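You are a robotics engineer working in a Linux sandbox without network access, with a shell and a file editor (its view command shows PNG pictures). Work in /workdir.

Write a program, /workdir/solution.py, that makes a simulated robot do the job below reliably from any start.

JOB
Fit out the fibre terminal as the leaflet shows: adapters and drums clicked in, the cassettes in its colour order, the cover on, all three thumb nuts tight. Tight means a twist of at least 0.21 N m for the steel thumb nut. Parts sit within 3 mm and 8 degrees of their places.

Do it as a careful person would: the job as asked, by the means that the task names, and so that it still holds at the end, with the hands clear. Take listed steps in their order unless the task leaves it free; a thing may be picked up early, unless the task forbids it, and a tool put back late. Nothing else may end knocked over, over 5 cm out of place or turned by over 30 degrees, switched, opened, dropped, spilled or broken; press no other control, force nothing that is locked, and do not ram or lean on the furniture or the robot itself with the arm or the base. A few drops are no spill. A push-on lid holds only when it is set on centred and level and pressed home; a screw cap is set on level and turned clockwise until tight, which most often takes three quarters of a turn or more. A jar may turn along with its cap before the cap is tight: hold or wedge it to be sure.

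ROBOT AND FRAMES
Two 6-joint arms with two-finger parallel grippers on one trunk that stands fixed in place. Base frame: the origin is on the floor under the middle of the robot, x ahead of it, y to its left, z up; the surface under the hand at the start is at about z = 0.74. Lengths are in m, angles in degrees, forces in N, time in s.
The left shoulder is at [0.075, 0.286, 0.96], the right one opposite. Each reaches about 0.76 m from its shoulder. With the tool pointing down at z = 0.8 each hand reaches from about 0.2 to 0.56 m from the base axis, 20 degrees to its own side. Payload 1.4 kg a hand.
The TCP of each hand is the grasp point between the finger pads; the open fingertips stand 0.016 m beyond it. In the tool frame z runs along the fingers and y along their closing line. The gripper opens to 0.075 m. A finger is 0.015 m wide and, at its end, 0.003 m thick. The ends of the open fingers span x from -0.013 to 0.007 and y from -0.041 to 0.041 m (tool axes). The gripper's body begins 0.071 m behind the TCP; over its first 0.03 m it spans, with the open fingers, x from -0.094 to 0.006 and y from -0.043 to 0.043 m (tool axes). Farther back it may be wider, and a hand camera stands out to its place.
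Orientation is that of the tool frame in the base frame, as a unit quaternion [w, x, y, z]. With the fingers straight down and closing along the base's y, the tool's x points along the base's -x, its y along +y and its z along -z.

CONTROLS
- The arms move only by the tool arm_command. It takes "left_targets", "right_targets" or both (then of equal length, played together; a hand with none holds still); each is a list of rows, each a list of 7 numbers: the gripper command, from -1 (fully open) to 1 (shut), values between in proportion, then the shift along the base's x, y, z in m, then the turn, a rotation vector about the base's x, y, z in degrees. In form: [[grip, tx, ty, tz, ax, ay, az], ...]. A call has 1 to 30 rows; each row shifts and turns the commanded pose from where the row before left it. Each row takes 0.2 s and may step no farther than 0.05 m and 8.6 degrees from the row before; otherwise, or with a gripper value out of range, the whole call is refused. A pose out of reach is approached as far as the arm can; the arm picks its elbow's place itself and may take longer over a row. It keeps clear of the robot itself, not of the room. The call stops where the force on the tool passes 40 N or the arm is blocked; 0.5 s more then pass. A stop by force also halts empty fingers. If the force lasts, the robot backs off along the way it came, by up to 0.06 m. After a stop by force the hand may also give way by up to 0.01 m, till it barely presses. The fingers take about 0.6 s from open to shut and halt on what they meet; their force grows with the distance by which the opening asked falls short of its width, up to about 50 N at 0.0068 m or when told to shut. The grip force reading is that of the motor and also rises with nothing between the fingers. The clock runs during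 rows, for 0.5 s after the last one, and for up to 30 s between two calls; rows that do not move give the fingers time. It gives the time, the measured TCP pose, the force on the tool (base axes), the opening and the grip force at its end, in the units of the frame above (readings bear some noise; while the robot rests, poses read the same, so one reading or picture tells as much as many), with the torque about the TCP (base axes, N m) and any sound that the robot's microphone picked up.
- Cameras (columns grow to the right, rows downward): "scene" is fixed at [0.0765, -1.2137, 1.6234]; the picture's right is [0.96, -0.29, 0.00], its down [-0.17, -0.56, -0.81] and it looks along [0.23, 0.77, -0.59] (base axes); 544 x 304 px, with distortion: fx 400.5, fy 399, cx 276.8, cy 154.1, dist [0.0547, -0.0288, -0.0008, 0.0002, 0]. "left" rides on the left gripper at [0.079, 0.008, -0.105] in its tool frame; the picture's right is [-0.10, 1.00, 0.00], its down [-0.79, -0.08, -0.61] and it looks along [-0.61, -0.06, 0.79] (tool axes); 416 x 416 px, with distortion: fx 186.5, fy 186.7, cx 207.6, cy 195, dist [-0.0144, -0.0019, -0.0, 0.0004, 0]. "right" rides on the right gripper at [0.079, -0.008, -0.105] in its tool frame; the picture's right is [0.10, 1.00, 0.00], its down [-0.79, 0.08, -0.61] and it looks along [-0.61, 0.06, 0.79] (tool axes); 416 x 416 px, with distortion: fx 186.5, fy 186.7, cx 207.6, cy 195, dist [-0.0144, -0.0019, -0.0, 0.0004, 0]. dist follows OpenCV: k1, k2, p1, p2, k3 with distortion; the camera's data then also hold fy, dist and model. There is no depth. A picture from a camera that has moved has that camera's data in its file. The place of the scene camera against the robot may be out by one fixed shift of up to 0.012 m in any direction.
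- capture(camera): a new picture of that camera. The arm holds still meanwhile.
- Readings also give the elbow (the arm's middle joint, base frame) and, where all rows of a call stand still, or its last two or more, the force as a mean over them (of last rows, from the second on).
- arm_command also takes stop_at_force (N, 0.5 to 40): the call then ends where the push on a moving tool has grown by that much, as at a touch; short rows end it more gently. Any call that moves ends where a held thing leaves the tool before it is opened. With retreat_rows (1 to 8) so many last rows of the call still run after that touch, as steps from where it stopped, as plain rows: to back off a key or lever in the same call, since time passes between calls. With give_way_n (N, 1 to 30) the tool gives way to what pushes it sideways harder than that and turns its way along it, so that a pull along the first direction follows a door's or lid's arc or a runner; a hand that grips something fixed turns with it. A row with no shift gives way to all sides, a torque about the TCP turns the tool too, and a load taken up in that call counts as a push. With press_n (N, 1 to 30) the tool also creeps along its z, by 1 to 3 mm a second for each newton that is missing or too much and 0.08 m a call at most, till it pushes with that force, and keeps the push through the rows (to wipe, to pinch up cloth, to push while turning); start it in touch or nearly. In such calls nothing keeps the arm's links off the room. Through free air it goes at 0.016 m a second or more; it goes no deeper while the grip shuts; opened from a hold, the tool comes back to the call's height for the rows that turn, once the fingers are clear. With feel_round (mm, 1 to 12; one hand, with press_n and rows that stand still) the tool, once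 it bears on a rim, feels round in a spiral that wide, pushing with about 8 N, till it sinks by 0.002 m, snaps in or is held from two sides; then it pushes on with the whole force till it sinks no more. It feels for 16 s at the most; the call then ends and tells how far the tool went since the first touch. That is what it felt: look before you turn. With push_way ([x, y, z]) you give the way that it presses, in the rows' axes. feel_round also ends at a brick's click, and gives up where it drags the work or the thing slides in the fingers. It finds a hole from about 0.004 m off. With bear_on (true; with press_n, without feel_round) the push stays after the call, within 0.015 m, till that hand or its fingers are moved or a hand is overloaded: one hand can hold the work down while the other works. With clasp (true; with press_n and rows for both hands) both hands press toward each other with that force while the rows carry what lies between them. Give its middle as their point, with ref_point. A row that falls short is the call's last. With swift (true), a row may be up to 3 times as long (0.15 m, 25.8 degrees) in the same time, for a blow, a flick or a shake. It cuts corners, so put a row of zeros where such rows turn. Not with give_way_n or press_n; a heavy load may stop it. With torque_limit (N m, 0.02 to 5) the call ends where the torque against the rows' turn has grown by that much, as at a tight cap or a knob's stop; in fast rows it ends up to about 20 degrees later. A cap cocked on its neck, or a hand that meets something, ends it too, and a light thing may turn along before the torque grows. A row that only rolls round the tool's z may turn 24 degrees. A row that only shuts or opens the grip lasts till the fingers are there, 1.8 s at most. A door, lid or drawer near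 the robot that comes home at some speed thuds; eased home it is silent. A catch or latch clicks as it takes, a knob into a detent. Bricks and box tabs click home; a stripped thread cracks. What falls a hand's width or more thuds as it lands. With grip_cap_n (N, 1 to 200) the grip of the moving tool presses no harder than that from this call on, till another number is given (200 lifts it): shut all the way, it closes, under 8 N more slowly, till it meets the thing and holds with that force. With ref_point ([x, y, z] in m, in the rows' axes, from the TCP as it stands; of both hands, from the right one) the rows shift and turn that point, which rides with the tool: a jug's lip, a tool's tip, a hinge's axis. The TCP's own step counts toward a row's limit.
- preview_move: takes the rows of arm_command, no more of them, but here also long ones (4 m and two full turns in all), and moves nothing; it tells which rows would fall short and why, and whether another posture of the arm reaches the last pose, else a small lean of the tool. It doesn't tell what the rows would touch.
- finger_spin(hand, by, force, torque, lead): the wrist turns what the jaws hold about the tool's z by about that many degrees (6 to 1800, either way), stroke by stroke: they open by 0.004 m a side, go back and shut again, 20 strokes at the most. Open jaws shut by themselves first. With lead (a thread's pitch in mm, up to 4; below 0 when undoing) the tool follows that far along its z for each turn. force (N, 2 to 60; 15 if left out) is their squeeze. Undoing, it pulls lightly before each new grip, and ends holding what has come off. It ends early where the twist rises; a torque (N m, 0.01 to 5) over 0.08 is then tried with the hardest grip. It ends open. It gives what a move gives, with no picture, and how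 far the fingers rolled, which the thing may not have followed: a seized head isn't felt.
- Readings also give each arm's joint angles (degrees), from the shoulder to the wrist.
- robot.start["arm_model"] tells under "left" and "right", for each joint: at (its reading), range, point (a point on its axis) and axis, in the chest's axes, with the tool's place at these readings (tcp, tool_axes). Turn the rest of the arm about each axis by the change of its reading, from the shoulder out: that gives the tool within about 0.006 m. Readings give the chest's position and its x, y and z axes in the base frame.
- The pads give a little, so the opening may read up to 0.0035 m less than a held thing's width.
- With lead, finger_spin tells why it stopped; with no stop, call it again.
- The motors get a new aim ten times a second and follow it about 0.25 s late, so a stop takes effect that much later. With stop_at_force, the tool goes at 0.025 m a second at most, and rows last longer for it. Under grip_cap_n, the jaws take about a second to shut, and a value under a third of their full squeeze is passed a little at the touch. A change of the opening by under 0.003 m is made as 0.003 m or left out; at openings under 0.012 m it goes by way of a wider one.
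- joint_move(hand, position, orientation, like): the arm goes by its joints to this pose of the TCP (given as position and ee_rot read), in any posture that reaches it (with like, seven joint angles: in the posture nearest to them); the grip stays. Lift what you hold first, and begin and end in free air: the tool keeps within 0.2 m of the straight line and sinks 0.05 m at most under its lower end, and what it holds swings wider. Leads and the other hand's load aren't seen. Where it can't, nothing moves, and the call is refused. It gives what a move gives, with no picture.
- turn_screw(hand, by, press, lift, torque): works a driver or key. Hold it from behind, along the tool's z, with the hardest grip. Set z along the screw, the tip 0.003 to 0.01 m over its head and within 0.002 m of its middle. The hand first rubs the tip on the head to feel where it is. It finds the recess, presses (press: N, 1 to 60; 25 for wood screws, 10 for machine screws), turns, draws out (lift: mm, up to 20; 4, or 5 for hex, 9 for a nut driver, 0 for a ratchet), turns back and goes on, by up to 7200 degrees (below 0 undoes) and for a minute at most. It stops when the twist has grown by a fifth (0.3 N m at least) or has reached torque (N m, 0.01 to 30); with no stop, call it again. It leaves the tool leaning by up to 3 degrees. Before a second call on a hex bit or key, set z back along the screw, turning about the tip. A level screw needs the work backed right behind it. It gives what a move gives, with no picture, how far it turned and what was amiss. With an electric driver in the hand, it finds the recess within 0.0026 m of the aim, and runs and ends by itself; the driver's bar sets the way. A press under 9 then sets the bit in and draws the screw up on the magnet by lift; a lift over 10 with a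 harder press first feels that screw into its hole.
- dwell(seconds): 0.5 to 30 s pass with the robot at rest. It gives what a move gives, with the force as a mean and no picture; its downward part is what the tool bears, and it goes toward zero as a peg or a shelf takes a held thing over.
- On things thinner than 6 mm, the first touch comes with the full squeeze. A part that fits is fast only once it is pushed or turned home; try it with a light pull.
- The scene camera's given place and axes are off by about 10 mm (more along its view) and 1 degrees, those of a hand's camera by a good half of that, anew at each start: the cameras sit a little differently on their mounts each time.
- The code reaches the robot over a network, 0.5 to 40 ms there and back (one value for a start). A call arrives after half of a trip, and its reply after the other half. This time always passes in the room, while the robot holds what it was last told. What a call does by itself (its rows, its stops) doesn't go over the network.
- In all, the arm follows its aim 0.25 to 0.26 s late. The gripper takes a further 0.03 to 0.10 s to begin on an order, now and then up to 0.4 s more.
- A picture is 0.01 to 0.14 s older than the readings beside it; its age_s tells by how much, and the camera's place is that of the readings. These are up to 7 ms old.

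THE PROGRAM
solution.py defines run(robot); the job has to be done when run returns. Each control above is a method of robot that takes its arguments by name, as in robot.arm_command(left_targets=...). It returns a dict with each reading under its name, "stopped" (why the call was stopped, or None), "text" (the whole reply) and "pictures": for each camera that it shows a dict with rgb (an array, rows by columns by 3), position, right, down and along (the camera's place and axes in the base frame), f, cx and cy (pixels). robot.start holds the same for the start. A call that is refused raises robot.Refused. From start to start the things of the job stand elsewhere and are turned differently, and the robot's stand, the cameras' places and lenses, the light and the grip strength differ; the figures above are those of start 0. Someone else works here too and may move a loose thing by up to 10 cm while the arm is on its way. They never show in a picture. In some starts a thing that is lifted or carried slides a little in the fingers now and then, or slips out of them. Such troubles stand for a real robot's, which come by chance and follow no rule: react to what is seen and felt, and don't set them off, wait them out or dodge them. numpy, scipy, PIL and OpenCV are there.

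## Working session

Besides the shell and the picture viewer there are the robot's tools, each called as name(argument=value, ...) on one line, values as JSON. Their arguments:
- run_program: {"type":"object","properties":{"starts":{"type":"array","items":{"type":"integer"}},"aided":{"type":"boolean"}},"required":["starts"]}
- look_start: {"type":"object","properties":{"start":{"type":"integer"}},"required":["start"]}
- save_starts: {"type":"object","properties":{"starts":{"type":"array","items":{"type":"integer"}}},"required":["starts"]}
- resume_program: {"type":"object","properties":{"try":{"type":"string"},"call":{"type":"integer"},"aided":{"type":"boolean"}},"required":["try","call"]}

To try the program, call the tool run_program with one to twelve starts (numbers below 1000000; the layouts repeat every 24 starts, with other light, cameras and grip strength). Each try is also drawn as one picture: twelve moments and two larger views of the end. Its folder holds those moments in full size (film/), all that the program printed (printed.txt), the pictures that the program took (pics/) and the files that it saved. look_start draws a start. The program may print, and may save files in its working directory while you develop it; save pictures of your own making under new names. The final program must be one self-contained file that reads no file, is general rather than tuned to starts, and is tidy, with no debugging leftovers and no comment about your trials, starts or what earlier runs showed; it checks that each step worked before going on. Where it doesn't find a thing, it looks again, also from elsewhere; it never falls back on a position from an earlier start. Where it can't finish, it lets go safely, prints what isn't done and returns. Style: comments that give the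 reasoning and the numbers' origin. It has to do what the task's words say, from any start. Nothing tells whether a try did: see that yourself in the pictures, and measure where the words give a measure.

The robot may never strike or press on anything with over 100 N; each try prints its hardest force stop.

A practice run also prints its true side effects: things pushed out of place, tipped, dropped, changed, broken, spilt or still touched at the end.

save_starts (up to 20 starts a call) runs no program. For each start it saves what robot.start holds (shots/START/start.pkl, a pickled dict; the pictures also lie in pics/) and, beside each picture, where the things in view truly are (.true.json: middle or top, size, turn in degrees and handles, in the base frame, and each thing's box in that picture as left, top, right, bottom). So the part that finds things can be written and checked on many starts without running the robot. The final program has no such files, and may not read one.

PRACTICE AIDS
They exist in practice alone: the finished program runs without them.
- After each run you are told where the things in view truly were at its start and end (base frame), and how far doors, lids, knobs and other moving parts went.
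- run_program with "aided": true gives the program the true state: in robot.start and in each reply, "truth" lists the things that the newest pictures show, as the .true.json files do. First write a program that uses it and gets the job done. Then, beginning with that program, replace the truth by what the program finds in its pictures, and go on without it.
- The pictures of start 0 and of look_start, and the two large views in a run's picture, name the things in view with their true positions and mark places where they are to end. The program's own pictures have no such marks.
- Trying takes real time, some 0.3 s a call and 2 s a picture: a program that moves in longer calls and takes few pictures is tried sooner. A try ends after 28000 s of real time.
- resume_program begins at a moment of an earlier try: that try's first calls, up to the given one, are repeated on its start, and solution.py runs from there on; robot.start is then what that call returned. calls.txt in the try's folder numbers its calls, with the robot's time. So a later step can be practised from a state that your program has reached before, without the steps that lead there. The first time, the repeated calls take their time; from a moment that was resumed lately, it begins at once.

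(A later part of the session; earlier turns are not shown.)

```bash
cd /workdir; sed -n 281,540p src/g_hands.py
```

```text
        middle = apply(self.place_of(seat, grip.heading), height() * UP)
        arm.grip = inverse(arm.tool) @ frame(middle, arm.load[:3, :3])
        arm.touch(self.over(seat, grip))
        if height() > 3.5 and seat.push:
            self.wiggle(arm, self.over(seat, grip, -4), 2.5, 1)
        clicked = self.press(arm, self.over(seat, grip), seat.push)
        self.let_go(arm, seat)
        self.inspect(arm, seat)
        seat.fast = seat.fast and clicked

    def wiggle(self, arm, tool, force, sense):
        """Push down with 3 N while a sideways force goes round twice and the part turns a
        little to and fro. This overcomes friction, and the guides' bevels do the rest."""
        centre = frame((tool @ arm.grip)[:3, 3])
        aims = []
        for i, way in enumerate(np.tile(circle(6)[::sense], (2, 1))):
            turn = 0 if arm.thing.kind.round else np.sin(i * np.pi / 2) * min(1.5 * DEG, 1.5 / arm.thing.kind.radius)
            aims.append(arm.aim_for(centre @ flat(0, 0, turn) @ inverse(centre) @ tool, force * way - 3 * UP))
        arm.goal = tool
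        arm.play(aims + [arm.aim_for(tool, -3 * UP)])

    def press(self, arm, tool, push):
        """Press with the given force or, without one, harder and harder till it clicks."""
        arm.heard, arm.goal = "", tool
        try:
            for force in [push] if push else (15, 21, 26, 30, 34, 37):
                arm.line(tool, force, stride=12)
                DEV('push', force, (arm.tool - tool)[:3, 3], arm.force, arm.heard)  #dbg
                if "snap" in arm.heard:
                    break
            arm.line(tool, 1.5, stride=25)
        except Trouble as trouble:
            DEV('press stopped', trouble, arm.heard)  #dbg
            if arm.thing and arm.opening < arm.hold.width - 7:
                self.dropped(arm)
        return bool(push) or "snap" in arm.heard

    def on_seat(self, shot, seat):
        """How far off its seat a picture shows a part, and the share of its edges that agree."""
        thing = seat.thing
        others = self.screens(thing) + [(HOUSING.shape, self.housing.pose)]
        heights = np.arange(-1, seat.depth + 2)[:, None]
        pose, share = shot.search(seat.kind.shape, raised(thing.pose, heights), SEATED, others)
        DEV.fit(shot, seat.kind.name, pose, share, 'seated')  #dbg
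        return step_to(thing.pose, pose), share

    def inspect(self, arm, seat):
        """Check that a part sits on its seat, if need be from two more sides; it is fast if it is also right down.

        Seated parts show over 0.6 of their edges, tipped ones under 0.45.
        """
        seat.fast, share = False, None
        for turn in (None, 50, -50):
            shot = self.look(arm) if turn is None else self.look_at(arm, seat.thing.pose[:3, 3], 190, turn)
            pose = self.sight_housing(shot, 7.5 if turn is None else 15)
            if pose is not None:
                self.set_housing(pose)
                miss, share = self.on_seat(shot, seat)
                DEV('INSPECT', seat.name, DEV.six(miss), share)  #dbg
                self.set_housing(levelled(pose))
                if share > 0.53:
                    seat.fast = miss[2] < 2.5
                    return
        if share is None:
            self.housing_in_doubt = True
            raise Trouble("the housing is not where it was")
        self.lose(seat.thing, "is not on its seat")

    def poke(self, seat, arm, tool):
        """Press a part home with the shut fingertips; tool is in the axes of the housing."""
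        self.travel(arm, raised(self.housing.pose @ tool, OVER_POSTS - tip_height(tool)), 30)
        self.check_housing(self.look(arm), 15)
        arm.settle(raised(self.housing.pose @ tool, 25), (2, 2, 3), 2)
        self.check_housing(self.look(arm), 5)
        arm.settle(raised(self.housing.pose @ tool, 10), opening=SHUT)
        arm.touch(self.housing.pose @ tool)
        clicked = self.press(arm, self.housing.pose @ tool, seat.push)
        arm.line(raised(arm.goal, 40), opening=60)
        self.inspect(arm, seat)
        return clicked

    # ---- thumb nuts

    def stroke(self, seat, grip):
        """The headings about the grip's own that are in reach and clear, in clockwise order."""
        headings = grip.heading - span(105, 7.5) * DEG
        tools = self.place_of(seat, headings) @ grip.hold.pose
        room = self.clearance(grip.arm, tools, grip.hold.width + GAPE, self.obstacles(seat.thing))
        bad = (grip.arm.leeway(tools) < 6) | (room < -0.5)
        middle = len(headings) // 2
        bad[middle - 3:middle + 4] = False
        runs = np.cumsum(bad)
        DEV('stroke', headings[(runs == runs[middle]) & ~bad][[0, -1]] / DEG, grip.heading / DEG, grip.hold.tilt)  #dbg
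        return headings[(runs == runs[middle]) & ~bad]

    def twirl(self, seat, arm, headings, pose, down=0.0, **options):
        """Turn the whole hand about the stud; pose is the tool's on the seat, at heading zero."""
        tools = self.place_of(seat, headings) @ pose
        arm.goal = tools[-1]
        arm.play([arm.aim_for(tool, -down * UP) for tool in tools], **options)

    def start_thread(self, seat, grip):
        """Set the held nut on its stud and turn it till a light pull no longer lifts it off."""
        arm, headings = grip.arm, self.stroke(seat, grip)[-16:]
        first, last = grip._replace(heading=headings[0]), grip._replace(heading=headings[-1])
        self.bring(seat, first)
        for aside in ASIDES:
            self.land(seat, first, aside)
            pose = frame([0, 0, seat.depth - 3]) @ inverse(arm.grip) @ frame([aside, 0, 0])
            self.wiggle(arm, self.place_of(seat, headings[0]) @ pose, 1.2, 1)
            self.twirl(seat, arm, headings, pose, 3)
            DEV('turned', DEV.six(self.offset(seat, last)))  #dbg
            # Asking for 14 mm more pulls with 4 N at most, which is less than the housing weighs.
            arm.line(self.over(seat, last, seat.depth + 14))
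            self.observe(arm, 5)
            DEV('pulled', DEV.six(self.offset(seat, last)), arm.force, arm.wrench[:3])  #dbg
            if self.offset(seat, last)[2] < seat.depth + 3:
                break
            self.twirl(seat, arm, headings[::-1], raised(pose, 17))
        else:
            raise Trouble(f"the {seat.name} does not take its thread")
        arm.touch(self.over(seat, last, seat.depth - 2), 0)
        self.let_go(arm, seat)
        seat.turns = THREAD

    def screw(self, seat, grip):
        """Run a nut down, and tighten it.

        On the way down the jaws squeeze so lightly that they slip when the nut arrives.
        """
        arm, hold = grip.arm, grip.hold
        headings, pose, wide = self.stroke(seat, grip), raised(hold.pose, 2), hold.width + 12

        def surround(heading):
            self.travel(arm, raised(self.place_of(seat, heading) @ pose, 40), wide)
            self.follow_nut(self.look(arm), seat, 15)
            arm.settle(self.place_of(seat, heading) @ pose, (1.5, 1.5, 2), 3)

        def turn(headings, squeeze, torque, down=0.0):
            """Whether the twist grew by so much (N m) on the way."""
            arm.jaws(SHUT, grip_cap_n=squeeze)
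            if abs(arm.opening - hold.width + 1) > 5:
                arm.jaws(wide)
                self.lose(seat.thing, "is not on its stud")
            try:
                if down:
                    arm.line(arm.goal, down, stride=12)
                self.twirl(seat, arm, headings, pose, down, torque_limit=torque)
                if down:
                    arm.line(arm.goal, stride=12)
            except Stopped as stop:
                DEV('turn stopped', stop, yaw_of(inverse(self.place_of(seat, headings[0]) @ pose) @ arm.tool) / DEG)  #dbg
                return "torque" in str(stop)
            finally:
                DEV('turn', squeeze, arm.opening, arm.moment[2], arm.wrench[[0, 1, 2, 5]])  #dbg
                arm.jaws(wide)
            return False

        surround(headings[0])
        for _ in range(int(seat.turns * 2 * np.pi / np.ptp(headings)) + 1):
            turn(headings, 8, 0.15)
            seat.turns = max(seat.turns - np.ptp(headings) / (2 * np.pi), 0.5)
            if not arm.in_step:
                break
            self.twirl(seat, arm, headings[::-1], pose)
            self.follow_nut(self.look(arm), seat, 5)
        # One degree a row, or the late stop would add much to the twist. The push keeps
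        # the housing from turning along.
        start = grip.heading + 15 * DEG
        surround(start)
        tight = turn(start - np.arange(30) * 1.0 * DEG, 200, TIGHT, 14)
        DEV.nut(self, seat, grip, surround, turn, start, tight)  #dbg
        arm.line(raised(arm.goal, 35))
        self.inspect(arm, seat)
        # Pictures judge a nut's height to 3 mm only, so one that has twice been tight is taken to be down.
        seat.tries += tight
        seat.fast = tight and (seat.fast or seat.tries > 1)

    def follow_nut(self, shot, seat, reach):
        """The housing may creep under the strokes. Where too little of it shows, it
        will do that the nut is still seen on its place."""
        pose = self.sight_housing(shot, reach)
        if pose is not None:
            self.set_housing(pose)
            DEV('height', DEV.six(self.on_seat(shot, seat)[0])[2])  #dbg
        elif self.on_seat(shot, seat)[1] < 0.5:
            self.housing_in_doubt = True
            raise Trouble("the housing is not where it was")

    # ---- sliding things on the table

    def rake(self, thing, arm, tool, shift):
        """Press the shut fingertips on a part, and draw it along by so much."""
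        self.travel(arm, raised(tool, 45), 50)
        point = apply(inverse(thing.pose), apply(tool, TIP[:3, 3]))
        before = thing.pose
        self.refind(self.look(arm), thing, 24)
        after = thing.pose @ flat(0, 0, self.same_heading(thing.kind, before, thing.pose))
        tool = moved(tool, apply(after, point) - apply(before, point))
        arm.settle(raised(tool, 14), (2, 2, 3), 3, opening=SHUT)
        down = 7 if thing.kind is COVER else 3
        arm.touch(raised(tool, -1), down)
        length = np.linalg.norm(shift)
        tools = [moved(tool, shift * share - UP) for share in np.linspace(0, 1, int(length / 8) + 2)]
        arm.goal = tools[-1]
        # The table rubs with about half the load.
        arm.play([arm.aim_for(pose, down * (0.5 * shift / length - UP)) for pose in tools])
        DEV('raked', thing.kind.name, shift, DEV.six(step_to(arm.goal, arm.tool)))  #dbg
        arm.goal = arm.tool
        arm.line(raised(arm.goal, 45))
        self.forget(thing)
        self.lost_at = thing.pose[:3, 3] + shift

    def slide(self, grip, path):
        """Take the housing by a wall and slide it through these poses."""
        arm = grip.arm
        self.travel(arm, raised(tool_for(grip, self.housing.pose), OVER_POSTS - 16), grip.hold.width + 20)
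        for reach, height in ((15, 26), (5, 0)):
            self.check_housing(self.look(arm), reach)
            if apart(self.housing.pose, path[0]) > 20:
                raise Trouble("the housing has moved")
            arm.settle(raised(tool_for(grip, self.housing.pose), height), (2, 2, 2), 3)
        arm.jaws(SHUT, grip_cap_n=200)
        held = inverse(self.housing.pose) @ arm.tool
        if arm.opening < grip.hold.width + 4:
            goal = path[-1]
            try:
                self.drag(arm, held, path)
                # The housing trails the soft arm, so the aim is set beyond by what is still missing.
                for _ in range(2):
                    now = levelled(arm.tool @ inverse(held))
                    DEV('slid', DEV.xyw(path[0]), DEV.xyw(path[-1]), DEV.xyw(now), arm.opening, arm.wrench)  #dbg
                    further = goal @ inverse(now) @ path[-1]
                    if 6 < misplaced(now, path[-1]) < 30 and arm.leeway(further @ held) > -5:
                        self.drag(arm, held, [goal, further])
                        goal = further
            finally:
                self.set_housing(levelled(arm.tool @ inverse(held)))
            arm.goal = arm.tool
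            arm.line(arm.goal)
        arm.jaws(grip.hold.width + 20)
        arm.line(raised(arm.goal, OVER_POSTS - 16))
        self.check_housing(self.look(arm), 25)
        self.set_housing(levelled(self.housing.pose))

    def drag(self, arm, held, path):
        """Friction at the housing's four corners, 4.5 N in all, is in part made up for in advance."""
        feet, aims = HOUSING.corners[::2], []
        for a, b in zip(path, path[1:]):
            ways = apply(b, feet) - apply(a, feet)
            forces = 2.5 / 4 * ways / (np.linalg.norm(ways, axis=1, keepdims=True) + 1)
            for pose in (between(a, b, share) for share in (1 / 3, 2 / 3, 1)):
                tool = raised(pose, self.housing.pose[2, 3]) @ held
                twist = np.cross(apply(pose, feet) - tool[:3, 3], forces)[:, 2].sum()
                aims.append(arm.aim_for(tool, forces.sum(0), twist))
        arm.play(aims)
```

```bash
cd /workdir; sed -n 1,250p src/h_plan.py
```

```text
# ---------------------------------------------------------------- planning
#
# Ways to do a thing are compared by cost. One unit is about what ten degrees of
# tilt, 10 mm less leeway or 1.5 mm less room add to the risk.

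STAGING, CLEARING = 5.0, 6.0  # costs of putting a part down on the way, and of moving another aside
SPARE = 7  # leeway that fitting needs: the two arms see a place up to so many mm apart


def effort(arm, hold, tools, spare=0.0):
    """Cost of these tool poses for the arm alone; infinite with less than spare leeway."""
    leeway = np.minimum(arm.leeway(tools), arm.leeway(raised(tools, 45)) + 12) - spare
    cost = abs(hold.tilt - 8) / 10 + 1.5 * hold.rough + np.maximum(20 - leeway, 0) / 10
    return np.where(leeway > 0, cost, np.inf)


def crowding(room):
    return np.where(room > 0, 0.7 * np.maximum(4 - room, 0), np.inf)


def over_stroke(costs):
    """A nut needs strokes of 60 degrees about a heading, and is sooner done with 120."""
    def worst(steps):
        return np.max([np.roll(costs, i, -1) for i in range(-steps, steps + 1)], 0)

    return np.minimum(worst(2) + 1.5, worst(4))


def fitting_holds(kind):
    return [hold for hold in kind.holds if not hold.rough and hold.tilt <= kind.steepest]


class Job(Handling):
    """Decides, again after every action, what brings the leaflet's next step nearer."""

    def __init__(self, robot):
        super().__init__(robot)
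        self.steps = leaflet_steps()
        self.fitters = {}  # kinds that only these arms can get hold of
        self.errand = None  # a part that the housing has made way for, and the housing as it stood
        self.refusal = robot.Refused
        self.surveys_due = 2
        self.unrest, self.chance = 0, np.random.default_rng(0)

    def varied(self, costs):
        """After setbacks the costs get a random share, so that the same attempt is not repeated."""
        return costs + 0.8 * min(self.unrest, 4) * self.chance.random(np.shape(costs))

    def open_steps(self):
        steps = [[seat for seat in step if not seat.fast] for step in self.steps]
        return [step for step in steps if step]

    # ---- grips

    def rated(self, arm, tools, opening, costs, own=None, ignored=()):
        """These costs with those of the hand's surroundings, and the loose things in its way."""
        costs, good, blockers = costs.copy(), np.flatnonzero(np.isfinite(costs)), defaultdict(list)
        movable = [thing for thing in self.loose if thing is not own and thing not in ignored]
        room = self.clearance(arm, tools[good], opening, self.obstacles(*movable, *ignored), own)
        good, room = good[room > 0], room[room > 0]
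        costs[np.setdiff1d(np.arange(len(costs)), good)] = np.inf
        for thing in movable:
            if len(good) and apart(tools[good], thing.pose).min() < thing.kind.radius + 150:
                free = self.clearance(arm, tools[good], opening, [thing], own)
                room = np.where(free > 0, np.minimum(room, free), room)
                for i in good[free <= 0]:
                    blockers[i].append(thing)
                    costs[i] += CLEARING
        costs[good] += crowding(room)
        return costs, blockers

    def grips(self, holds, pose, gape, own=None, spare=0.0, strokes=False, ignored=()):
        """The best grip for each arm and hold on a part at this pose, the cheapest first."""
        found = []
        for arm, hold in itertools.product(self.arms, holds):
            tools = pose @ hold.poses
            costs = effort(arm, hold, tools, spare)
            costs, blockers = self.rated(arm, tools, min(hold.width + gape, WIDEST), costs, own, ignored)
            costs = over_stroke(costs) if strokes else costs
            costs = self.varied(costs + abs(backward(arm.shoulder, tools)[0][:, 5]) / (120 * DEG))
            i = costs.argmin()
            if np.isfinite(costs[i]):
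                found.append(Grip(costs[i], arm, hold, hold.headings[i], blockers[i]))
        return sorted(found, key=lambda grip: grip.cost)

    def picks(self, thing):
        return self.grips(thing.kind.holds, thing.pose, GAPE, thing)

    def fits(self, seat):
        return self.grips(fitting_holds(seat.kind), self.place_of(seat, 0), RELEASE,
                          spare=SPARE, strokes=seat.kind is NUT, ignored=[seat.thing])

    # ---- moving parts about

    def free_spots(self, thing, keep_clear=()):
        """Poses on the table with room for a part, and a cost for being tight or far."""
        kind = thing.kind
        yaws = [0] if kind.round else np.arange(0, 180, 22.5) * DEG
        spots = flat(*mesh(np.arange(self.table[0][0] + 30, 640, 25), span(620, 25), yaws))
        spots = spots[self.on_table(kind, spots) > (-20 if kind is COVER else 15)]
        for old in thing.former + [thing.pose] * (not thing.held):
            spots = spots[(apart(spots, old) > 30) | (abs(wrapped(yaw_of(spots) - yaw_of(old), np.pi)) * (not kind.round) > 15 * DEG)]
        room = np.full(len(spots), 80.0)
        for other in self.obstacles(thing) + list(keep_clear):
            room = np.minimum(room, other.gap(kind, spots))
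            spots, room = spots[room > 14], room[room > 14]
        return spots, self.varied(np.maximum(45 - room, 0) / 12 + apart(spots, thing.pose) / 400)

    def best_spot(self, thing, picks, fits, keep_clear=()):
        """The cheapest (cost, pick, pose) to put a part down so that one of the fits can follow, or
        at least so that their arm can fetch it. Without fits, either arm should be able to."""
        spots, base = self.free_spots(thing, keep_clear)
        own = [fit.arm for fit in fits] or self.arms
        nexts = [(fit.arm, fit.hold, fit.cost) for fit in fits]
        nexts += [(arm, hold, 2 * STAGING * bool(fits)) for arm in set(own) for hold in thing.kind.holds[1:len(TILTS)]]
        efforts, checked = {}, {}

        def hoped(arm, hold):
            if (arm, hold) not in efforts:
                efforts[arm, hold] = effort(arm, hold, spots[:, None] @ hold.poses, spare=8)
            return efforts[arm, hold].min(1)

        def actual(arm, hold, i):
            if (arm, hold, i) not in checked:
                tools, opening = spots[i] @ hold.poses, hold.width + GAPE + 4
                costs, blockers = self.rated(arm, tools, opening, efforts[arm, hold][i], thing, [thing])
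                costs[list(blockers)] = np.inf
                checked[arm, hold, i] = costs.min(), hold.headings[costs.argmin()]
            return checked[arm, hold, i]

        # Reach alone gives a least cost for all at once; the room for the hand is checked from the best on.
        firsts = np.array([pick.cost + base + hoped(pick.arm, pick.hold) for pick in picks])
        seconds = np.array([extra + hoped(arm, hold) for arm, hold, extra in nexts])
        best = (np.inf, None, None)
        for _ in range(600 if len(spots) else 0):
            totals = firsts.min(0) + seconds.min(0)
            i = totals.argmin()
            if totals[i] >= best[0] - 0.3:
                break
            a, b = firsts[:, i].argmin(), seconds[:, i].argmin()
            cost, heading = actual(picks[a].arm, picks[a].hold, i)
            firsts[a, i] = picks[a].cost + base[i] + cost
            seconds[b, i] = nexts[b][2] + actual(*nexts[b][:2], i)[0]
            if firsts[a, i] + seconds[b, i] < best[0]:
                best = (firsts[a, i] + seconds[b, i], picks[a], spots[i] @ flat(0, 0, heading))
        return best

    def best_rake(self, thing):
        """The cheapest (cost, arm, tool, shift, blockers) to draw a part towards an arm."""
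        kind, options = thing.kind, []
        # A part that is higher than it is wide may tip, so it is only raked when it is far off.
        far = min(apart(thing.pose, frame(arm.shoulder)) for arm in self.arms) > 560
        for arm in self.arms if far or kind.height < 2 * kind.half.min() else ():
            home = (arm.shoulder - thing.pose[:3, 3]) * [1, 1, 0]
            heading, distance = np.arctan2(-home[1], -home[0]), np.linalg.norm(home)
            points = apply(thing.pose, kind.handles)
            point = points[np.argmax(points @ home)]
            yaw, tilt, roll = mesh(heading + span(20, 20) * DEG, np.arange(10, 59, 8) * DEG, span(84, 28) * DEG)
            tools = frame(R=pointing(yaw, tilt, roll)) @ inverse(TIP)
            tools = moved(tools, point - np.outer(tip_height(tools), UP))
            for turn, length in itertools.product(span(60, 20) * DEG, (45, 90, 135)):
                shift = rot(2, turn) @ home * length / distance
                gain = min(distance - np.linalg.norm(home - shift), distance - 480)
                swept = self.trail(thing, point, shift)
                hit = [t for t in self.obstacles(thing) if t.gap(kind, swept).min() < min(8, t.gap(kind, swept[:1])[0] - 2)]
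                if gain < 15 or not set(hit) <= set(self.loose) or self.on_table(kind, swept).min() < 0:
                    continue
                leeway = np.minimum(arm.leeway(tools), arm.leeway(moved(tools, shift)))
                costs = np.where(leeway > 0, tilt / DEG / 15 + np.maximum(15 - leeway, 0) / 8, np.inf)
                costs[np.argsort(costs)[12:]] = np.inf
                blockers = defaultdict(list)
                for share in (0, 0.5, 1):
                    costs, more = self.rated(arm, raised(moved(tools, share * shift), 4), SHUT, costs, ignored=[thing])
                    for i, things in more.items():
                        blockers[i] += things
                i = costs.argmin()
                options.append((self.varied(costs[i] + CLEARING * len(hit) - gain / 25), arm, tools[i], shift, hit + blockers[i]))
        return min(options, key=lambda option: option[0], default=(np.inf,) * 5)

    @staticmethod
    def trail(thing, point, shift):
        """Poses of a part that is drawn by a point: it trails behind like a cart."""
        poses, count = [thing.pose], int(np.linalg.norm(shift) / 9)
        for _ in range(count):
            lever = (point - poses[-1][:3, 3]) * [1, 1, 0]
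            turn = np.cross(lever, shift / count)[2] / (lever @ lever + 0.6 * thing.kind.radius ** 2)
            poses.append(frame(point + shift / count) @ flat(0, 0, turn) @ frame(-point) @ poses[-1])
            point = point + shift / count
        return np.array(poses)

    def transfer(self, thing, fits=(), keep_clear=(), waiting=()):
        """One action towards having the part at a better place. Those waiting for that
        are not moved for it in turn."""
        waiting = {thing, *waiting}
        picks = [pick for pick in self.picks(thing) if not waiting & set(pick.blockers)]
        cost, pick, spot = self.best_spot(thing, picks, fits, keep_clear) if picks else (np.inf, None, None)
        if pick and not pick.blockers:
            DEV('PLAN stage', thing.kind.name, pick.arm.name, pick.hold.tilt, DEV.xyw(thing.pose), '->', DEV.xyw(spot), cost)  #dbg
            thing.former.append(thing.pose)
            self.errand = self.errand if self.errand and self.errand[0].kind is not thing.kind else None
            self.take(thing, pick)
            return self.put(pick.arm, spot)
        if picks and not pick and fits and not {pick.arm for pick in picks} & {fit.arm for fit in fits}:
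            # There is no room to pass it over, so the housing comes to an arm that can take it.
            self.fitters[thing.kind] = {pick.arm for pick in picks}
            return self.relocate()
        cost, arm, tool, shift, blockers = self.best_rake(thing)
        if np.isfinite(cost) and not blockers and thing.pose[2, 3] < 2:
            DEV('PLAN rake', thing.kind.name, arm.name, DEV.xyw(thing.pose), shift, DEV.xyw(tool)[4], cost)  #dbg
            return self.rake(thing, arm, tool, shift)
        blockers = pick.blockers if pick else [t for t in blockers if t not in waiting] if np.isfinite(cost) else []
        if blockers:
            way = [Thing(thing.kind, moved(thing.pose, share * (0 if pick else shift))) for share in (0, 0.5, 1)]
            return self.transfer(blockers[0], (), [*keep_clear, *way], waiting)
        home = (min(SHOULDERS.values(), key=lambda s: abs(s[1] - thing.pose[1, 3])) - thing.pose[:3, 3]) * [1, 1, 0]
        way = [Thing(thing.kind, moved(thing.pose, home * length / np.linalg.norm(home))) for length in (0, 60, 120, 180)]
        if min(t.gap(HOUSING, self.housing.pose[None])[0] for t in way) > 70:
            self.mirages.append(thing)
            self.lose(thing, "is out of reach")
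        self.errand = (thing, Thing(HOUSING, self.housing.pose))
        self.relocate(away_from=way)

    # ---- moving the housing

    def seat_costs(self, seat, poses):
        """Cost of fitting a seat with the housing at each pose, with leeway to spare."""
        seats = list(itertools.takewhile(lambda other: other is not seat, itertools.chain(*self.steps)))
        around_it = [Thing(HOUSING, np.eye(4))] + [Thing(other.kind, other.pose) for other in seats]
        best = np.full(len(poses), np.inf)
        for arm, hold in itertools.product(self.fitters.get(seat.kind, self.arms), fitting_holds(seat.kind)):
            tools = seat.pose @ hold.poses
            crowded = crowding(self.clearance(arm, tools, hold.width + RELEASE, around_it) - 0.3)
            # A part on the other arm's side has to be passed over, which for the cover takes much room.
            if all(t.pose[1, 3] * arm.side < -130 for t in self.loose if t.kind is seat.kind):
                crowded += STAGING * (3 if seat.kind is COVER else 0.7)
            near = np.flatnonzero(apart(poses @ seat.pose, frame(arm.shoulder)) < 540 + 3.5 * hold.tilt)
            for part in np.array_split(near, len(near) // 500 + 1):
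                costs = np.full((len(part), len(tools)), np.inf)
                usable = np.isfinite(crowded)
                costs[:, usable] = effort(arm, hold, poses[part, None] @ tools[usable], 2 * SPARE) + crowded[usable]
                best[part] = np.minimum(best[part], (over_stroke(costs) if seat.kind is NUT else costs).min(1))
        return best

    def housing_paths(self):
        """Cheapest ways (mm) to slide the housing to the poses of a grid about its own."""
        x, y, yaw = *self.housing.pose[:2, 3], yaw_of(self.housing.pose)
        xs, ys, yaws = x + span(200, 16), y + span(340, 20), yaw + np.arange(36) * 10 * DEG
        poses = flat(*np.meshgrid(xs, ys, yaws, indexing="ij"))
```

```bash
cd /workdir; sed -n 251,500p src/h_plan.py; cat dev/devtools.py dev/x7.py dev/sc.py build
```

```text
        toll = np.where(self.on_table(HOUSING, poses) > -15, 1.0, np.inf)
        for thing in self.fixtures + self.loose:
            now = thing.gap(HOUSING, self.housing.pose[None])[0]
            # The footprint repeats after half a turn.
            room = np.stack([thing.gap(HOUSING, row[:, :18].reshape(-1, 4, 4)).reshape(-1, 18) for row in poses])
            room = np.tile(room, 2)
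            price = np.inf if thing in self.fixtures else 25 if thing.kind is COVER else 6
            toll += np.where(room < min(8 if thing in self.fixtures else 18, now - 1), price, np.maximum(30 - room, 0) / 30)
        index = np.arange(toll.size).reshape(toll.shape)
        padded = np.pad(np.pad(index, ((1, 1), (1, 1), (0, 0)), "edge"), ((0, 0), (0, 0), (1, 1)), "wrap")
        links = []
        for i, j, k in itertools.product(range(3), repeat=3):
            to = padded[i:i + len(xs), j:j + len(ys), k:k + len(yaws)]
            cost = (1 + np.linalg.norm(np.multiply([i - 1, j - 1, k - 1], [16, 20, 26]))) * toll.ravel()[to]
            good = np.isfinite(cost + toll) & (to != index)
            links.append(np.c_[cost[good], index[good], to[good]])
        cost, a, b = np.vstack(links).T
        start = index[len(xs) // 2, len(ys) // 2, 0]
        lengths, before = csgraph.dijkstra(csr_matrix((cost, (a, b)), (toll.size,) * 2), indices=start, return_predecessors=True)
        return poses.reshape(-1, 4, 4), lengths, before

    def choose_place(self, poses, lengths, away_from):
        """The pose for the housing that serves the most of the steps to come, soonest."""
        nodes = np.argsort(lengths)[:min(np.isfinite(lengths).sum(), 7000)]
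        if away_from:
            room = np.min([thing.gap(HOUSING, poses[nodes]) for thing in away_from], 0)
            nodes = nodes[room > np.clip(room[0] + 40, 30, 75)]
        steps = self.open_steps()
        if len(steps) > 1 and steps[-2][0].kind is COVER:  # with the cover on, the walls cannot be held
            steps[-2:] = [steps[-2] + steps[-1]]
        scores, alive = self.varied(lengths[nodes] / 80), np.arange(len(nodes))
        for n, step in enumerate(steps):
            if not len(alive):
                break
            costs = np.array([self.seat_costs(seat, poses[nodes[alive]]) for seat in step])
            served = np.isfinite(costs).all(0)
            if n == 0 and not away_from:
                scores[alive] += np.where(served, 0, np.where(np.isfinite(costs).any(0), 10, np.inf))
            alive = alive[served]
            scores[alive] += costs[:, served].mean(0) / 4 - 2
        scores[alive] -= 4
        scores[lengths[nodes] == 0] = np.inf
        if not np.isfinite(scores).any():
            self.fitters.clear()
            raise Trouble("there is no better place for the housing")
        DEV('PLAN place', DEV.xyw(self.housing.pose), '->', DEV.xyw(poses[nodes[scores.argmin()]]), lengths[nodes[scores.argmin()]], 'all' * (scores.argmin() in alive), len(nodes))  #dbg
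        return nodes[scores.argmin()]

    def relocate(self, away_from=None):
        """Slide the housing to a better place, clearing the way and changing grips as needed."""
        poses, lengths, before = self.housing_paths()
        node = self.choose_place(poses, lengths, away_from)
        path = [node]
        while before[path[0]] >= 0:
            path.insert(0, before[path[0]])
        path = poses[path]
        lane = [Thing(HOUSING, pose) for pose in path[::2]] + [Thing(HOUSING, path[-1])]
        for _ in range(16):
            path = path[misplaced(path, self.housing.pose).argmin():]
            ahead = np.array([self.housing.pose, *path[min(1, len(path) - 1):]])
            self.complete_stock()
            hit = [t for t in self.loose if t.gap(HOUSING, ahead).min() < min(14, t.gap(HOUSING, ahead[:1])[0] - 2)]
            if not hit:
                grip, count = self.best_slide(ahead)
                hit = grip.blockers
            if hit:
                self.transfer(hit[0], keep_clear=lane, waiting=[self.housing])
            else:
                DEV('PLAN slide', grip.arm.name, grip.hold.tilt, count, len(ahead))  #dbg
                self.slide(grip, ahead[:count])
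                if count == len(ahead):
                    return

    def best_slide(self, path):
        """The grip on the housing that serves best along the path, and for how many of its poses."""
        options = []
        for arm, hold in itertools.product(self.arms, BY_HANDLE if self.covered else HOUSING.holds):
            for heading, pose in zip(hold.headings, hold.poses):
                tools = path @ pose
                inside = [t for t in self.obstacles() if t.seat or t is self.housing]
                room = self.clearance(arm, tools[:1], hold.width + 20, inside)
                costs = effort(arm, hold, tools, spare=8) + crowding(room)
                count = int(np.isfinite(costs).cumprod().sum())
                if count > 1:
                    costs, blockers = self.rated(arm, tools[:count], hold.width + 20, costs[:count], ignored=inside)
                    count = int(np.isfinite(costs).cumprod().sum())
                    count = min([i for i in blockers if i > 1] + [count])
                if count > 1:
                    # A pull or push through the middle turns the housing least against the pads.
                    way = (path[count - 1] - path[0])[:2, 3]
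                    lever = (tools[0] - path[0])[:2, 3]
                    skew = abs(lever[0] * way[1] - lever[1] * way[0]) / (np.linalg.norm(way) + 40)
                    cost = self.varied(costs[:count].mean() + skew / 50 + 8 * (1 - count / len(path)))
                    options.append((Grip(cost, arm, hold, heading, blockers[0] + blockers[1]), count))
        if not options:
            raise Trouble("the housing cannot be held")
        return min(options, key=lambda option: option[0].cost)

    # ---- the job

    def complete_stock(self):
        """Look for missing parts: where one was lost, then over the whole table."""
        if self.housing_in_doubt:
            self.seek_housing(self.nearest_arm(self.housing.pose[:3, 3]))
            self.housing_in_doubt = False
        if self.lost_at is not None:
            place, self.lost_at = self.lost_at, None
            arm = self.nearest_arm(place)
            for turn in (0, 60, -60):
                if self.missing:
                    self.take_stock([self.look_at(arm, place, 260, turn)])
        while self.missing and self.surveys < self.surveys_due:
            self.take_stock(self.survey())

    def advance(self, seats):
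        """One action for these seats, which may be fitted in any order."""
        self.complete_stock()
        for seat in seats:
            if seat.thing:
                return self.secure(seat)
        if self.errand:
            wanted, place = self.errand
            near = [t for t in self.loose if t.kind is wanted.kind and apart(t.pose, wanted.pose) < 200]
            if near:
                return self.transfer(min(near, key=lambda t: apart(t.pose, wanted.pose)), keep_clear=[place])
            self.errand = None
        if seats[0].kind is COVER:  # once it is on, the housing is twice as high and hard to move
            margin = [Thing(HOUSING, moved(self.housing.pose, 35 * way)) for way in circle(4)]
            for thing in (thing for thing in self.loose if thing.kind is NUT):
                if self.housing.gap(NUT, thing.pose[None])[0] < 35 or not self.picks(thing):
                    return self.transfer(thing, keep_clear=margin)
        options, stray = [], []
        picks = {thing: self.picks(thing) for thing in self.loose if any(seat.kind is thing.kind for seat in seats)}
        if not picks:
            self.surveys_due, self.mirages = self.surveys + 1, []
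            raise Trouble(f"the {seats[0].kind.name} is not to be seen")
        for order, seat in enumerate(seats):
            fits = self.fits(seat)
            if seat.kind is COVER and not all(self.fits(nut) for nut in self.steps[-1]):
                continue
            for thing in picks:
                if thing.kind is seat.kind and fits:
                    stray.append((not picks[thing], fits[0].cost, thing, fits))
                    options += [(pick.cost + fit.cost + 0.3 * order, thing, pick, seat, fit, fits)
                                for pick, fit in itertools.product(picks[thing], fits)
                                if pick.arm is fit.arm and pick.hold is fit.hold]
        if not stray:
            return self.relocate()
        if not options:
            return self.transfer(*min(stray, key=lambda option: option[:2])[2:])
        cost, thing, pick, seat, fit, fits = min(options, key=lambda option: option[0])
        if cost > 7 and self.best_spot(thing, picks[thing], fits)[0] + STAGING < cost:
            return self.transfer(thing, fits)
        blockers = pick.blockers + fit.blockers
        if set(blockers) - {thing}:
            return self.transfer((set(blockers) - {thing}).pop(), keep_clear=[self.housing, thing], waiting=[thing])
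        DEV('PLAN fit', seat.name, pick.arm.name, pick.hold.tilt, pick.cost, fit.cost)  #dbg
        self.take(thing, pick)
        (self.start_thread if seat.kind is NUT else self.fit)(seat, fit)

    def secure(self, seat):
        """Press home a part that is on its seat but has not clicked or is not right down."""
        if seat.kind is NUT:
            fits = [fit for fit in self.fits(seat) if not fit.blockers]
            return self.screw(seat, fits[0]) if fits else self.relocate()
        options = []
        for arm in self.arms:
            yaw, tilt = mesh(np.arange(0, 360, 15) * DEG, np.array([0, 8, 16, 24]) * DEG)
            tools = frame(R=pointing(yaw, tilt)) @ inverse(TIP)
            tools = seat.pose @ moved(tools, seat.kind.button - np.outer(tip_height(tools), UP))
            world = self.housing.pose @ tools
            costs = np.where(arm.leeway(world) > 0, tilt / DEG / 10 + np.maximum(20 - arm.leeway(world), 0) / 10, np.inf)
            costs = self.varied(self.rated(arm, raised(world, 3), SHUT, costs, ignored=[seat.thing])[0])
            options.append((costs.min(), arm, tools[costs.argmin()]))
        cost, arm, tool = min(options, key=lambda option: option[0])
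        if not np.isfinite(cost):
            return self.relocate()
        seat.tries += 1
        clicked = self.poke(seat, arm, tool)
        # A part that is right down and has borne the hardest push twice cannot click any more.
        seat.fast = seat.fast and (clicked or seat.tries > 1)

    def recover(self):
        """Put down whatever is held. What is caught on its seat stays there, or it would lift the housing."""
        for arm in (arm for arm in self.arms if arm.thing):
            if arm.opening < arm.hold.width - 7:
                self.dropped(arm)
            if self.engaged:
                start = arm.goal = arm.tool
                arm.line(raised(start, 17))
                DEV('test lift', arm.tool[2, 3] - start[2, 3])  #dbg
                if arm.tool[2, 3] - start[2, 3] < 7:
                    arm.line(start)
                    return self.let_go(arm, self.engaged)
                self.engaged = None
            spot = self.best_spot(arm.thing, [Grip(0, arm, arm.hold, 0, [])], ())[2]
            self.put(arm, self.taken_from if spot is None else spot)

    def get_bearings(self):
        self.calibrate()
        shots = self.survey()
        self.map_table(shots)
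        self.take_stock(shots)

    def attempt(self, action):
        """Whether the action went through without a setback."""
        try:
            action()
            return True
        except (Trouble, self.refusal) as trouble:
            print("Setback:", trouble)
            DEV('TROUBLE', trouble)  #dbg
            self.unrest += 1
            return False
        except Exception:  #dbg
            DEV.crash()  #dbg
            self.unrest += 1  #dbg

    def work(self):
        """Go on till all is done, or till 30 actions in a row have brought no part home."""
        if not any(self.attempt(self.get_bearings) for _ in range(3)):
            return
        idle, done = 0, 0
        while self.open_steps() and idle < 30:
            if self.attempt(self.recover):
                self.attempt(lambda: self.advance(self.open_steps()[0]))
            count = sum(seat.fast for step in self.steps for seat in step)
            idle, self.unrest = (0, 0) if count > done else (idle + 1, self.unrest + 0.5 * (idle > 6))
            done = max(done, count)

    def finish(self):
        """Leave nothing in the hands, and both of them clear of the work."""
        any(self.attempt(self.recover) for _ in range(3))
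        for arm in self.arms:
            any(self.attempt(lambda: self.park(arm)) for _ in range(2))


def run(robot):
    robot = DEV.watch(robot)  #dbg
    job = Job(robot)
    DEV.job(job)  #dbg
    try:
        job.work()
    finally:
        job.finish()
    left = [seat.name for step in job.open_steps() for seat in step]
    print("Not done: " + ", ".join(left) if left else "The terminal is fitted out.")
    DEV.save()  #dbg
import os, pickle, time, traceback, numpy as np, builtins
np.set_printoptions(precision=1,suppress=True,linewidth=190)
class Dev:
    def __init__(s):
        live='/runs/' in os.getcwd() or os.path.exists('.link')
        s.f=open('log.txt','w') if live else None; s.g=open('calls.log','w') if live else None
        s.meta=[]; s.t0=time.time(); s.truth=None; s.clock=0; s.n=0; s.hook=lambda job: None; s.nut=lambda *a: None; s.saved=0
    def __call__(s,*a):
        builtins.print(f'[{s.clock:.0f}s c{s.n} p{len(s.meta)-1}]',*[round(float(x),2) if isinstance(x,(float,np.floating)) else x for x in a],file=s.f,flush=True)
    def shot(s,shot):
        shot.index=len(s.meta); s.meta.append(dict(balance=shot.arm.balance,truth=s.truth,scene=s.scene(),arm=shot.arm.name,q=shot.q,opening=shot.opening,focal=shot.focal,centre=shot.centre,lens=shot.lens,mount=shot.arm.mount,offsets=shot.arm.offsets,fits=[],time=s.clock,clutter=None,table=shot.arm.table_colour))
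        if s.g and len(s.meta)%25==0: pickle.dump(s.meta,open('meta.pkl','wb'))
    def scene(s):
        j=getattr(s,'J',None); return j and dict(H=j.housing.pose,things=[(t.kind.name,t.pose,t.seat and t.seat.name,t.held) for t in j.things],fixtures=[(t.kind.name,t.pose) for t in j.fixtures],table=j.table)
    def fit(s,shot,name,pose,share,tag=''):
        if hasattr(shot,'index') and s.meta: s.meta[shot.index]['fits'].append((name,np.linalg.inv(shot.pose)@pose,share,tag)); s.meta[shot.index].update(mount=shot.arm.mount,offsets=shot.arm.offsets,table=shot.arm.table_colour)
    def six(s,v): return np.r_[v[:3],np.degrees(v[3:])]
    def xyw(s,T): return np.array([T[0,3],T[1,3],np.degrees(np.arctan2(T[1,0],T[0,0])),T[2,3],np.degrees(np.arccos(min(1,T[2,2])))]).round().astype(int)
    def stock(s,kind,score,pose,sure): s('stock',kind.name,score,sure,s.xyw(pose))
    def rest(s,kind,rated): pass
    def crash(s): s('CRASH',traceback.format_exc())
    def job(s,job): s.J=job; s.hook(job)
    def height(s,job,shot,seat):
        import lib; S=job.place_of(seat,0); P,sh=shot.search(lib.NUT.shape,lib.raised(S,lib.span(5,1)[:,None]+4),lib.SEATED); s.fit(shot,lib.NUT.name,P,sh,'nut'); s('height',s.six(lib.step_to(S,P))[2],sh)
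    def truly(s,job,arm):
        "estimated and true place of the held part's middle in the housing's axes, turned to the hand's heading"
        import lib
        if not s.truth: return
        L=s.truth if isinstance(s.truth,list) else s.truth.get('things',[]); k=arm.thing.kind
        H=next((t for t in L if 'housing' in t['name']),None); key={'blue adapter':'single','green adapter':'twin'}.get(k.name,k.name.split()[0] if 'cass' in k.name else k.name.split()[-1])
        mid=lib.apply(arm.load,[0,0,k.height/2]); C=[t for t in L if key in t['name'] and ('cass' in t['name'])==('cass' in k.name)]
        if not H or not C: return
        t=min(C,key=lambda t:np.linalg.norm(np.multiply(t['centre'],1e3)-lib.TABLE-mid)); c=np.multiply(t['centre'],1e3)-lib.TABLE
        if np.linalg.norm(c-mid)>40: return
        w=lib.yaw_of(job.housing.pose); w=w+lib.wrapped(np.radians(H['yaw'])-w,np.pi); Ht=lib.flat(H['centre'][0]*1e3,H['centre'][1]*1e3,w)
        e=lib.apply(lib.inverse(job.housing.pose),mid)-lib.apply(lib.inverse(Ht),c); h=lib.yaw_of(lib.inverse(job.housing.pose)@arm.tool)
        s('truly',k.name,e@lib.rot(2,h),'tilt',t['tilt'],'est',np.degrees(np.arccos(min(1,(lib.inverse(job.housing.pose)@arm.load)[2,2]))))
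    def watch(s,robot):
        class W:
            start=robot.start; Refused=robot.Refused
            def __getattr__(w,k):
                def f(**kw):
                    r=getattr(robot,k)(**kw); s.clock=r.get('time',s.clock); s.truth=r.get('truth',s.truth); s.last=r; s.n+=1
                    h=next((n for n in('left','right') if n+'_targets' in kw or n in(kw.get('hand'),kw.get('camera'))),'left'); rows=np.array(kw.get(h+'_targets',[[0]*7]))
                    extra=[l[:200] for l in r['text'].splitlines() if not l.startswith(('left','right','chest','time','stops so','truth'))] if k!='capture' else ''
                    if s.g and k!='capture': builtins.print(s.n,f'{s.clock:.1f}',k[:3],h[0],len(rows),f'g{rows[-1,0]:.2f}',rows[:,1:4].sum(0)*1e3,rows[:,4:].sum(0),{a:b for a,b in kw.items() if np.isscalar(b) and a not in('hand','camera')} or '','>',np.array(r[h+'_position'])*1e3-[0,0,740],r[h+'_contact_force'],r[h+'_moment'],round(r[h+'_grip_width']*1e3,1),r[h+'_grasp_force'],extra or '',file=s.g,flush=True)
                    for l in extra:
                        if l.startswith('heard') and 'snap' not in l: s('HEARD',l)
                    return r
                return f
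        s.truth=robot.start.get('truth'); return W()
    def save(s):
        if s.g: pickle.dump(s.meta,open('meta.pkl','wb'))
        s('cpu',time.process_time(),'wall',time.time()-s.t0)
DEV=Dev()
from lib import *; import lib,os
N=int(os.getcwd().split('start')[-1].split('/')[0]) if 'start' in os.getcwd() else 0
CAP=260 if N==264 else 3000
def hook(job):
    adv=job.advance
    def advance(s):
        if DEV.clock>CAP: raise KeyboardInterrupt
        adv(s)
    job.advance=advance
def run(robot):
    DEV.hook=hook; lib.print=lambda *a: None
    try: lib.run(robot)
    except KeyboardInterrupt: DEV.save()
    print(round(DEV.clock),[s.name for s in sum(DEV.J.open_steps(),[])])
"job with the scene that was logged with a picture"
from rv import *; import mock,io
KK={**KINDS,'leaflet':LEAFLET,'trunk':TRUNK}
def load(run,i,cls=None):
    M=meta(run)[0]; sc=M[i]['scene']; j=(cls or mock.Mock)(mock.Rb); j.acts=[]; j.worst=(0,'',0); j.housing.pose=sc['H']; j.table=sc['table']
    j.fixtures=[Thing(KK[n],T) for n,T in sc['fixtures']]
    j.strip=next((t for t in j.fixtures if t.kind is STRIP),None); j.leaflet=next((t for t in j.fixtures if t.kind is LEAFLET),None); seats={s.name:s for s in sum(j.steps,[])}
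    for n,T,seat,held in sc['things']:
        t=Thing(KK[n],T); t.held=held; j.things.append(t)
        if seat: j.assign(seats[seat],t); seats[seat].fast=True
    for a in j.arms:
        m=next((m for m in M[i::-1] if m['arm']==a.name),None); a.offsets=m['offsets']; a.lean=np.zeros(3); a.bracket=m['mount']; a.balance=m['balance']; a.table_colour=m['table']; a.q=m['q']
    return j
def jshot(j,run,i):
    s=shot(run,i); s.clutter=[(t.kind.hull if t.kind is COVER else t.kind.shape,t.pose) for t in j.obstacles()]; return s
#!/bin/bash
# dev/lib.py: all parts with the debug lines; final.py: without them
cd /workdir; (echo "import sys; sys.path.insert(0,'/workdir/dev'); from devtools import DEV"; cat src/[a-z]_*.py) > dev/lib.py
cat src/[a-z]_*.py | grep -v '#dbg' > final.py
```

```bash
cd /workdir/dev; export OMP_NUM_THREADS=1; sed -i "s/a.balance=m\['balance'\]/a.balance=m.get('balance',np.ones(3))/" sc.py; cat t51.py; cat rv.py; cat mock.py; cat t47.py; timeout 500 python t51.py 2>&1 | tail -50
```

```text
from sc import *
import glob,os
DEV.f=io.StringIO()
for run in sorted(os.path.basename(d) for r in('022','020','019','018') for d in glob.glob(f'/workdir/runs/{r}_*')):
    try: M=meta(run)[0]
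    except Exception: continue
    if len(M)<29 or 'scene' not in M[28] or not M[28]['scene'] or not M[28]['scene']['table']: continue
    j=load(run,28,Job); j.things=[]; j.fixtures=j.fixtures[:1]; old=j.strip.pose; j.map_table([jshot(j,run,i) for i in range(16,28)]); T=np.array(j.table)
    print(run[-3:],(j.strip.pose[:2,3]-[T[0,0],T[:,1].mean()]).round(),round(yaw_of(j.strip.pose)/DEG),'| was',(old[:2,3]-[T[0,0],T[:,1].mean()]).round(),end='; ')
"""run viewer: python rv.py 010_start8 18 19 ... [k=3] [crop=420] [raw=1]"""
from lib import *; from u import *; from ba2 import overlay
import sys,glob
KINDS={k.name:k for k in [HOUSING,STRIP,Kind('closed',1,assembly(*sum(leaflet_steps()[:-1],[])))]+KINDS}
class FA:
    def __init__(s,m): s.name=m['arm']; s.shoulder=SHOULDERS[s.name]; s.q=m['q']; s.opening=m['opening']; s.mount=m['mount']; s.offsets=m['offsets']; s.balance=m.get('balance',np.ones(3))
    def true_pose(s,q): return forward(s.shoulder,q+s.offsets)[0]
_c={}
def meta(run):
    if run not in _c: _c[run]=(pickle.load(open(f'/workdir/runs/{run}/meta.pkl','rb')),sorted((f for f in glob.glob(f'/workdir/runs/{run}/pics/*t.png') if not os.path.basename(f).startswith('000_')),key=lambda f:int(os.path.basename(f).split('_')[0])))
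    return _c[run]
@functools.cache
def balance(run,name):
    import json; d='/workdir/runs/'+run; j=json.load(open(f'{d}/pics/000_{name}.json')); m=next(m for m in meta(run)[0] if m['arm']==name); s=Shot(dict(j,rgb=cv2.imread(f'{d}/pics/000_{name}.png')[...,::-1]),FA(m))
    s.pose=frame(np.multiply(j['position'],1e3)-TABLE,np.transpose([j[k] for k in('right','down','along')])); s.tool=s.pose@inverse(s.arm.mount); return s.white_balance()
def shot(run,i):
    M,F=meta(run); m=M[i]; pass
    s=Shot(dict(rgb=cv2.imread(F[i])[...,::-1],f=m['focal'][0],fy=m['focal'][1],cx=m['centre'][0],cy=m['centre'][1],dist=m['lens']),FA(m))
    if 'balance' not in m: s.arm.balance=balance(run,m['arm'])
    s.arm.table_colour=m.get("table",np.log(TABLE_COLOUR)); s.fits=[(n,s.pose@T,sh,tag) for n,T,sh,tag in m['fits']]; s.run,s.i=run,i; return s
def view(s,k=3,crop=420,raw=0,only=None):
    fits=[f for f in s.fits if f[0] in KINDS and (only is None or only in f[0])]; fits.sort(key=lambda f:f[0] in('housing','closed'))
    im=overlay(s,[(KINDS[n].shape,T) for n,T,*_ in fits],k,crop if crop<416*k else None,rad=0 if raw else .7)
    cv2.putText(im,f'{s.i} '+' '.join(f'{f[3]}:{f[2]:.2f}' for f in fits[:3]),(3,14),0,.45,(255,255,0),1,cv2.LINE_AA); return im
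if __name__=='__main__':
    o=dict(a.split('=') for a in sys.argv if '=' in a); o={k:int(v) for k,v in o.items()}; n=o.pop('n',4); ims=[]
    for a in sys.argv[1:]:
        if '_' in a: run=a
        elif '=' not in a: ims.append(view(shot(run,int(a)),**o))
    save('a',grid(ims,n))
from lib import *; import traceback,lib,pickle,sys,time,io,glob
ST={}
for f in ("stock_96.pkl","stock_1.pkl"): ST.update({k%24:v for k,v in pickle.load(open(f,"rb")).items()})
K={k.name:k for k in KINDS}
class Rb: Refused=KeyError; start=pickle.load(open('/workdir/shots/0/start.pkl','rb'))
class Mock(Job):
    def calibrate(s): pass
    def survey(s): return []
    def map_table(s,_): pass
    def take_stock(s,_): pass
    def lose(s,t,why): raise Trouble(t.kind.name+why)
    def complete_stock(s): pass
    def park(s,a): pass
    def take(s,t,g): g.arm.thing=t; g.arm.hold=g.hold; t.held=True; s.note('')
    def note(s,x): s.acts.append(x) if x else 0
    def put(s,arm,pose): t=arm.thing; t.held=False; arm.thing=None; t.pose=pose; s.note('s:'+t.kind.name[:2]+t.kind.name.split()[-1][:3])
    def fit(s,seat,g): t=g.arm.thing; t.held=False; g.arm.thing=None; t.seat=seat; seat.thing=t; seat.fast=True; s.set_housing(s.housing.pose); s.worst=max(s.worst,(round(float(g.cost),1),seat.name,g.hold.tilt))
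    def start_thread(s,seat,g): s.fit(seat,g)
    def rake(s,t,arm,tool,shift): t.pose=s.trail(t,apply(tool,TIP[:3,3]),shift)[-1]; s.note('r:'+t.kind.name[:2]+t.kind.name.split()[-1][:3])
    def slide(s,g,path): s.note(f'H{apart(path[0],path[-1]):.0f}/{wrapped(yaw_of(path[-1])-yaw_of(path[0]))/DEG:.0f}'); s.set_housing(path[-1])
def setup(st):
    d=ST[st]; j=Mock(Rb); j.acts=[]; j.worst=(0,'',0); j.housing.pose=d['H']; j.table=d['table']; j.strip=Thing(STRIP,d['strip']); j.leaflet=Thing(LEAFLET,d['leaflet']); j.fixtures+=[j.strip,j.leaflet]
    j.things=[Thing(K[n],p) for n,p in d['things']]
    EXTRA={14:[('cover',flat(540,-425,-100*DEG))],22:[('cover',flat(530,-480,-88*DEG))],18:[('cover',flat(520,-500,0))],2:[('thumb nut',flat(715,-20))],23:[('capsule',flat(470,-400))]}
    for n,p in EXTRA.get(st,[]):
        if sum(t.kind is K[n] for t in j.things)<K[n].count: j.things.append(Thing(K[n],p))
    return j
if __name__=='__main__':
    v='v' in sys.argv
    for st in [int(a) for a in sys.argv[1:] if a!='v']:
        j=setup(st); DEV.f=None if v else io.StringIO(); t=time.time(); msgs=[]; lib.print=lambda *a: msgs.append(str(a[-1])); DEV.crash=lambda: (print(traceback.format_exc()),sys.exit())
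        j.work()
        print(st,f'{time.time()-t:.0f}s',' '.join(j.acts)[:260],j.worst,[s.name for s in sum(j.open_steps(),[])][:1],set(msgs) or '',flush=True)
from rv import *
D=pickle.load(open('drops.pkl','rb')); ims=[]
for n,d in enumerate(D):
    if d['c'] is None or 'cass' in d['kind'] or d['kind'] in('cover','splitter'): continue
    s=shot(d['run'],d['i']); M=meta(d['run'])[0][d['i']]; H=next(t for t in M['truth'] if 'housing' in t['name'])
    c=d['c']+(M['scene']['H'][:3,3]-np.multiply(H['centre'],1e3))*[1,1,0]
    uv=s.pixels(c); im=cv2.getRectSubPix(s.rgb,(64,64),tuple(map(float,uv)))[::-1,::-1]; im=cv2.resize(im,None,fx=2.5,fy=2.5,interpolation=cv2.INTER_CUBIC)
    cv2.putText(im,f"{n} t{d['tilt']}",(2,12),0,.45,(255,0,0),1,cv2.LINE_AA); ims.append((d['kind'],im))
ims=[i for _,i in sorted(ims,key=lambda x:x[0])]; ims+=[0*ims[0]]*(-len(ims)%9)
cv2.imwrite('/workdir/v/a.png',np.vstack([np.hstack(ims[i:i+9]) for i in range(0,len(ims),9)])[...,::-1])
240 [ 78. 147.] 89 | was [ 72. 147.]; 216 [ 78. 144.] 89 | was [ 78. 144.]; 219 [ 69. 174.] 86 | was [ 72. 180.]; 220 [ 75. 154.] 89 | was [ 75. 152.]; 224 [ 78. 117.] 88 | was [ 75. 150.]; 231 [ 78. 156.] 89 | was [ 78. 156.]; 235 [ 75. 184.] 89 | was [ -6. 302.]; 241 [ 78. 150.] 89 | was [ 81. 234.]; 245 [ 72. 153.] 91 | was [ 72. 153.]; 246 [ 78. 164.] 87 | was [ 75. 158.]; 250 [ 69. 148.] 91 | was [ 69. 148.]; 251 [ 75. 160.] 89 | was [ 75. 154.]; 253 [ 66. 148.] 89 | was [ 63. 148.]; 265 [ 78. 152.] 89 | was [ 81. 232.]; 266 [ 78. 154.] 89 | was [ 78. 154.]; 267 [ 72. 182.] 86 | was [ 72. 178.]; 268 [ 72. 156.] 89 | was [ 72. 153.]; 269 [ 72. 148.] 91 | was [ 72. 152.]; 270 [ 75. 165.] 87 | was [ 75. 153.]; 271 [ 72. 153.] 89 | was [ 69. 153.]; 272 [ 72. 150.] 91 | was [ 75. 150.]; 273 [ 69. 148.] 91 | was [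 75. 152.]; 275 [ 75. 159.] 87 | was [ 75. 153.]; 276 [ 78. 154.] 89 | was [ 78. 158.]; 
```

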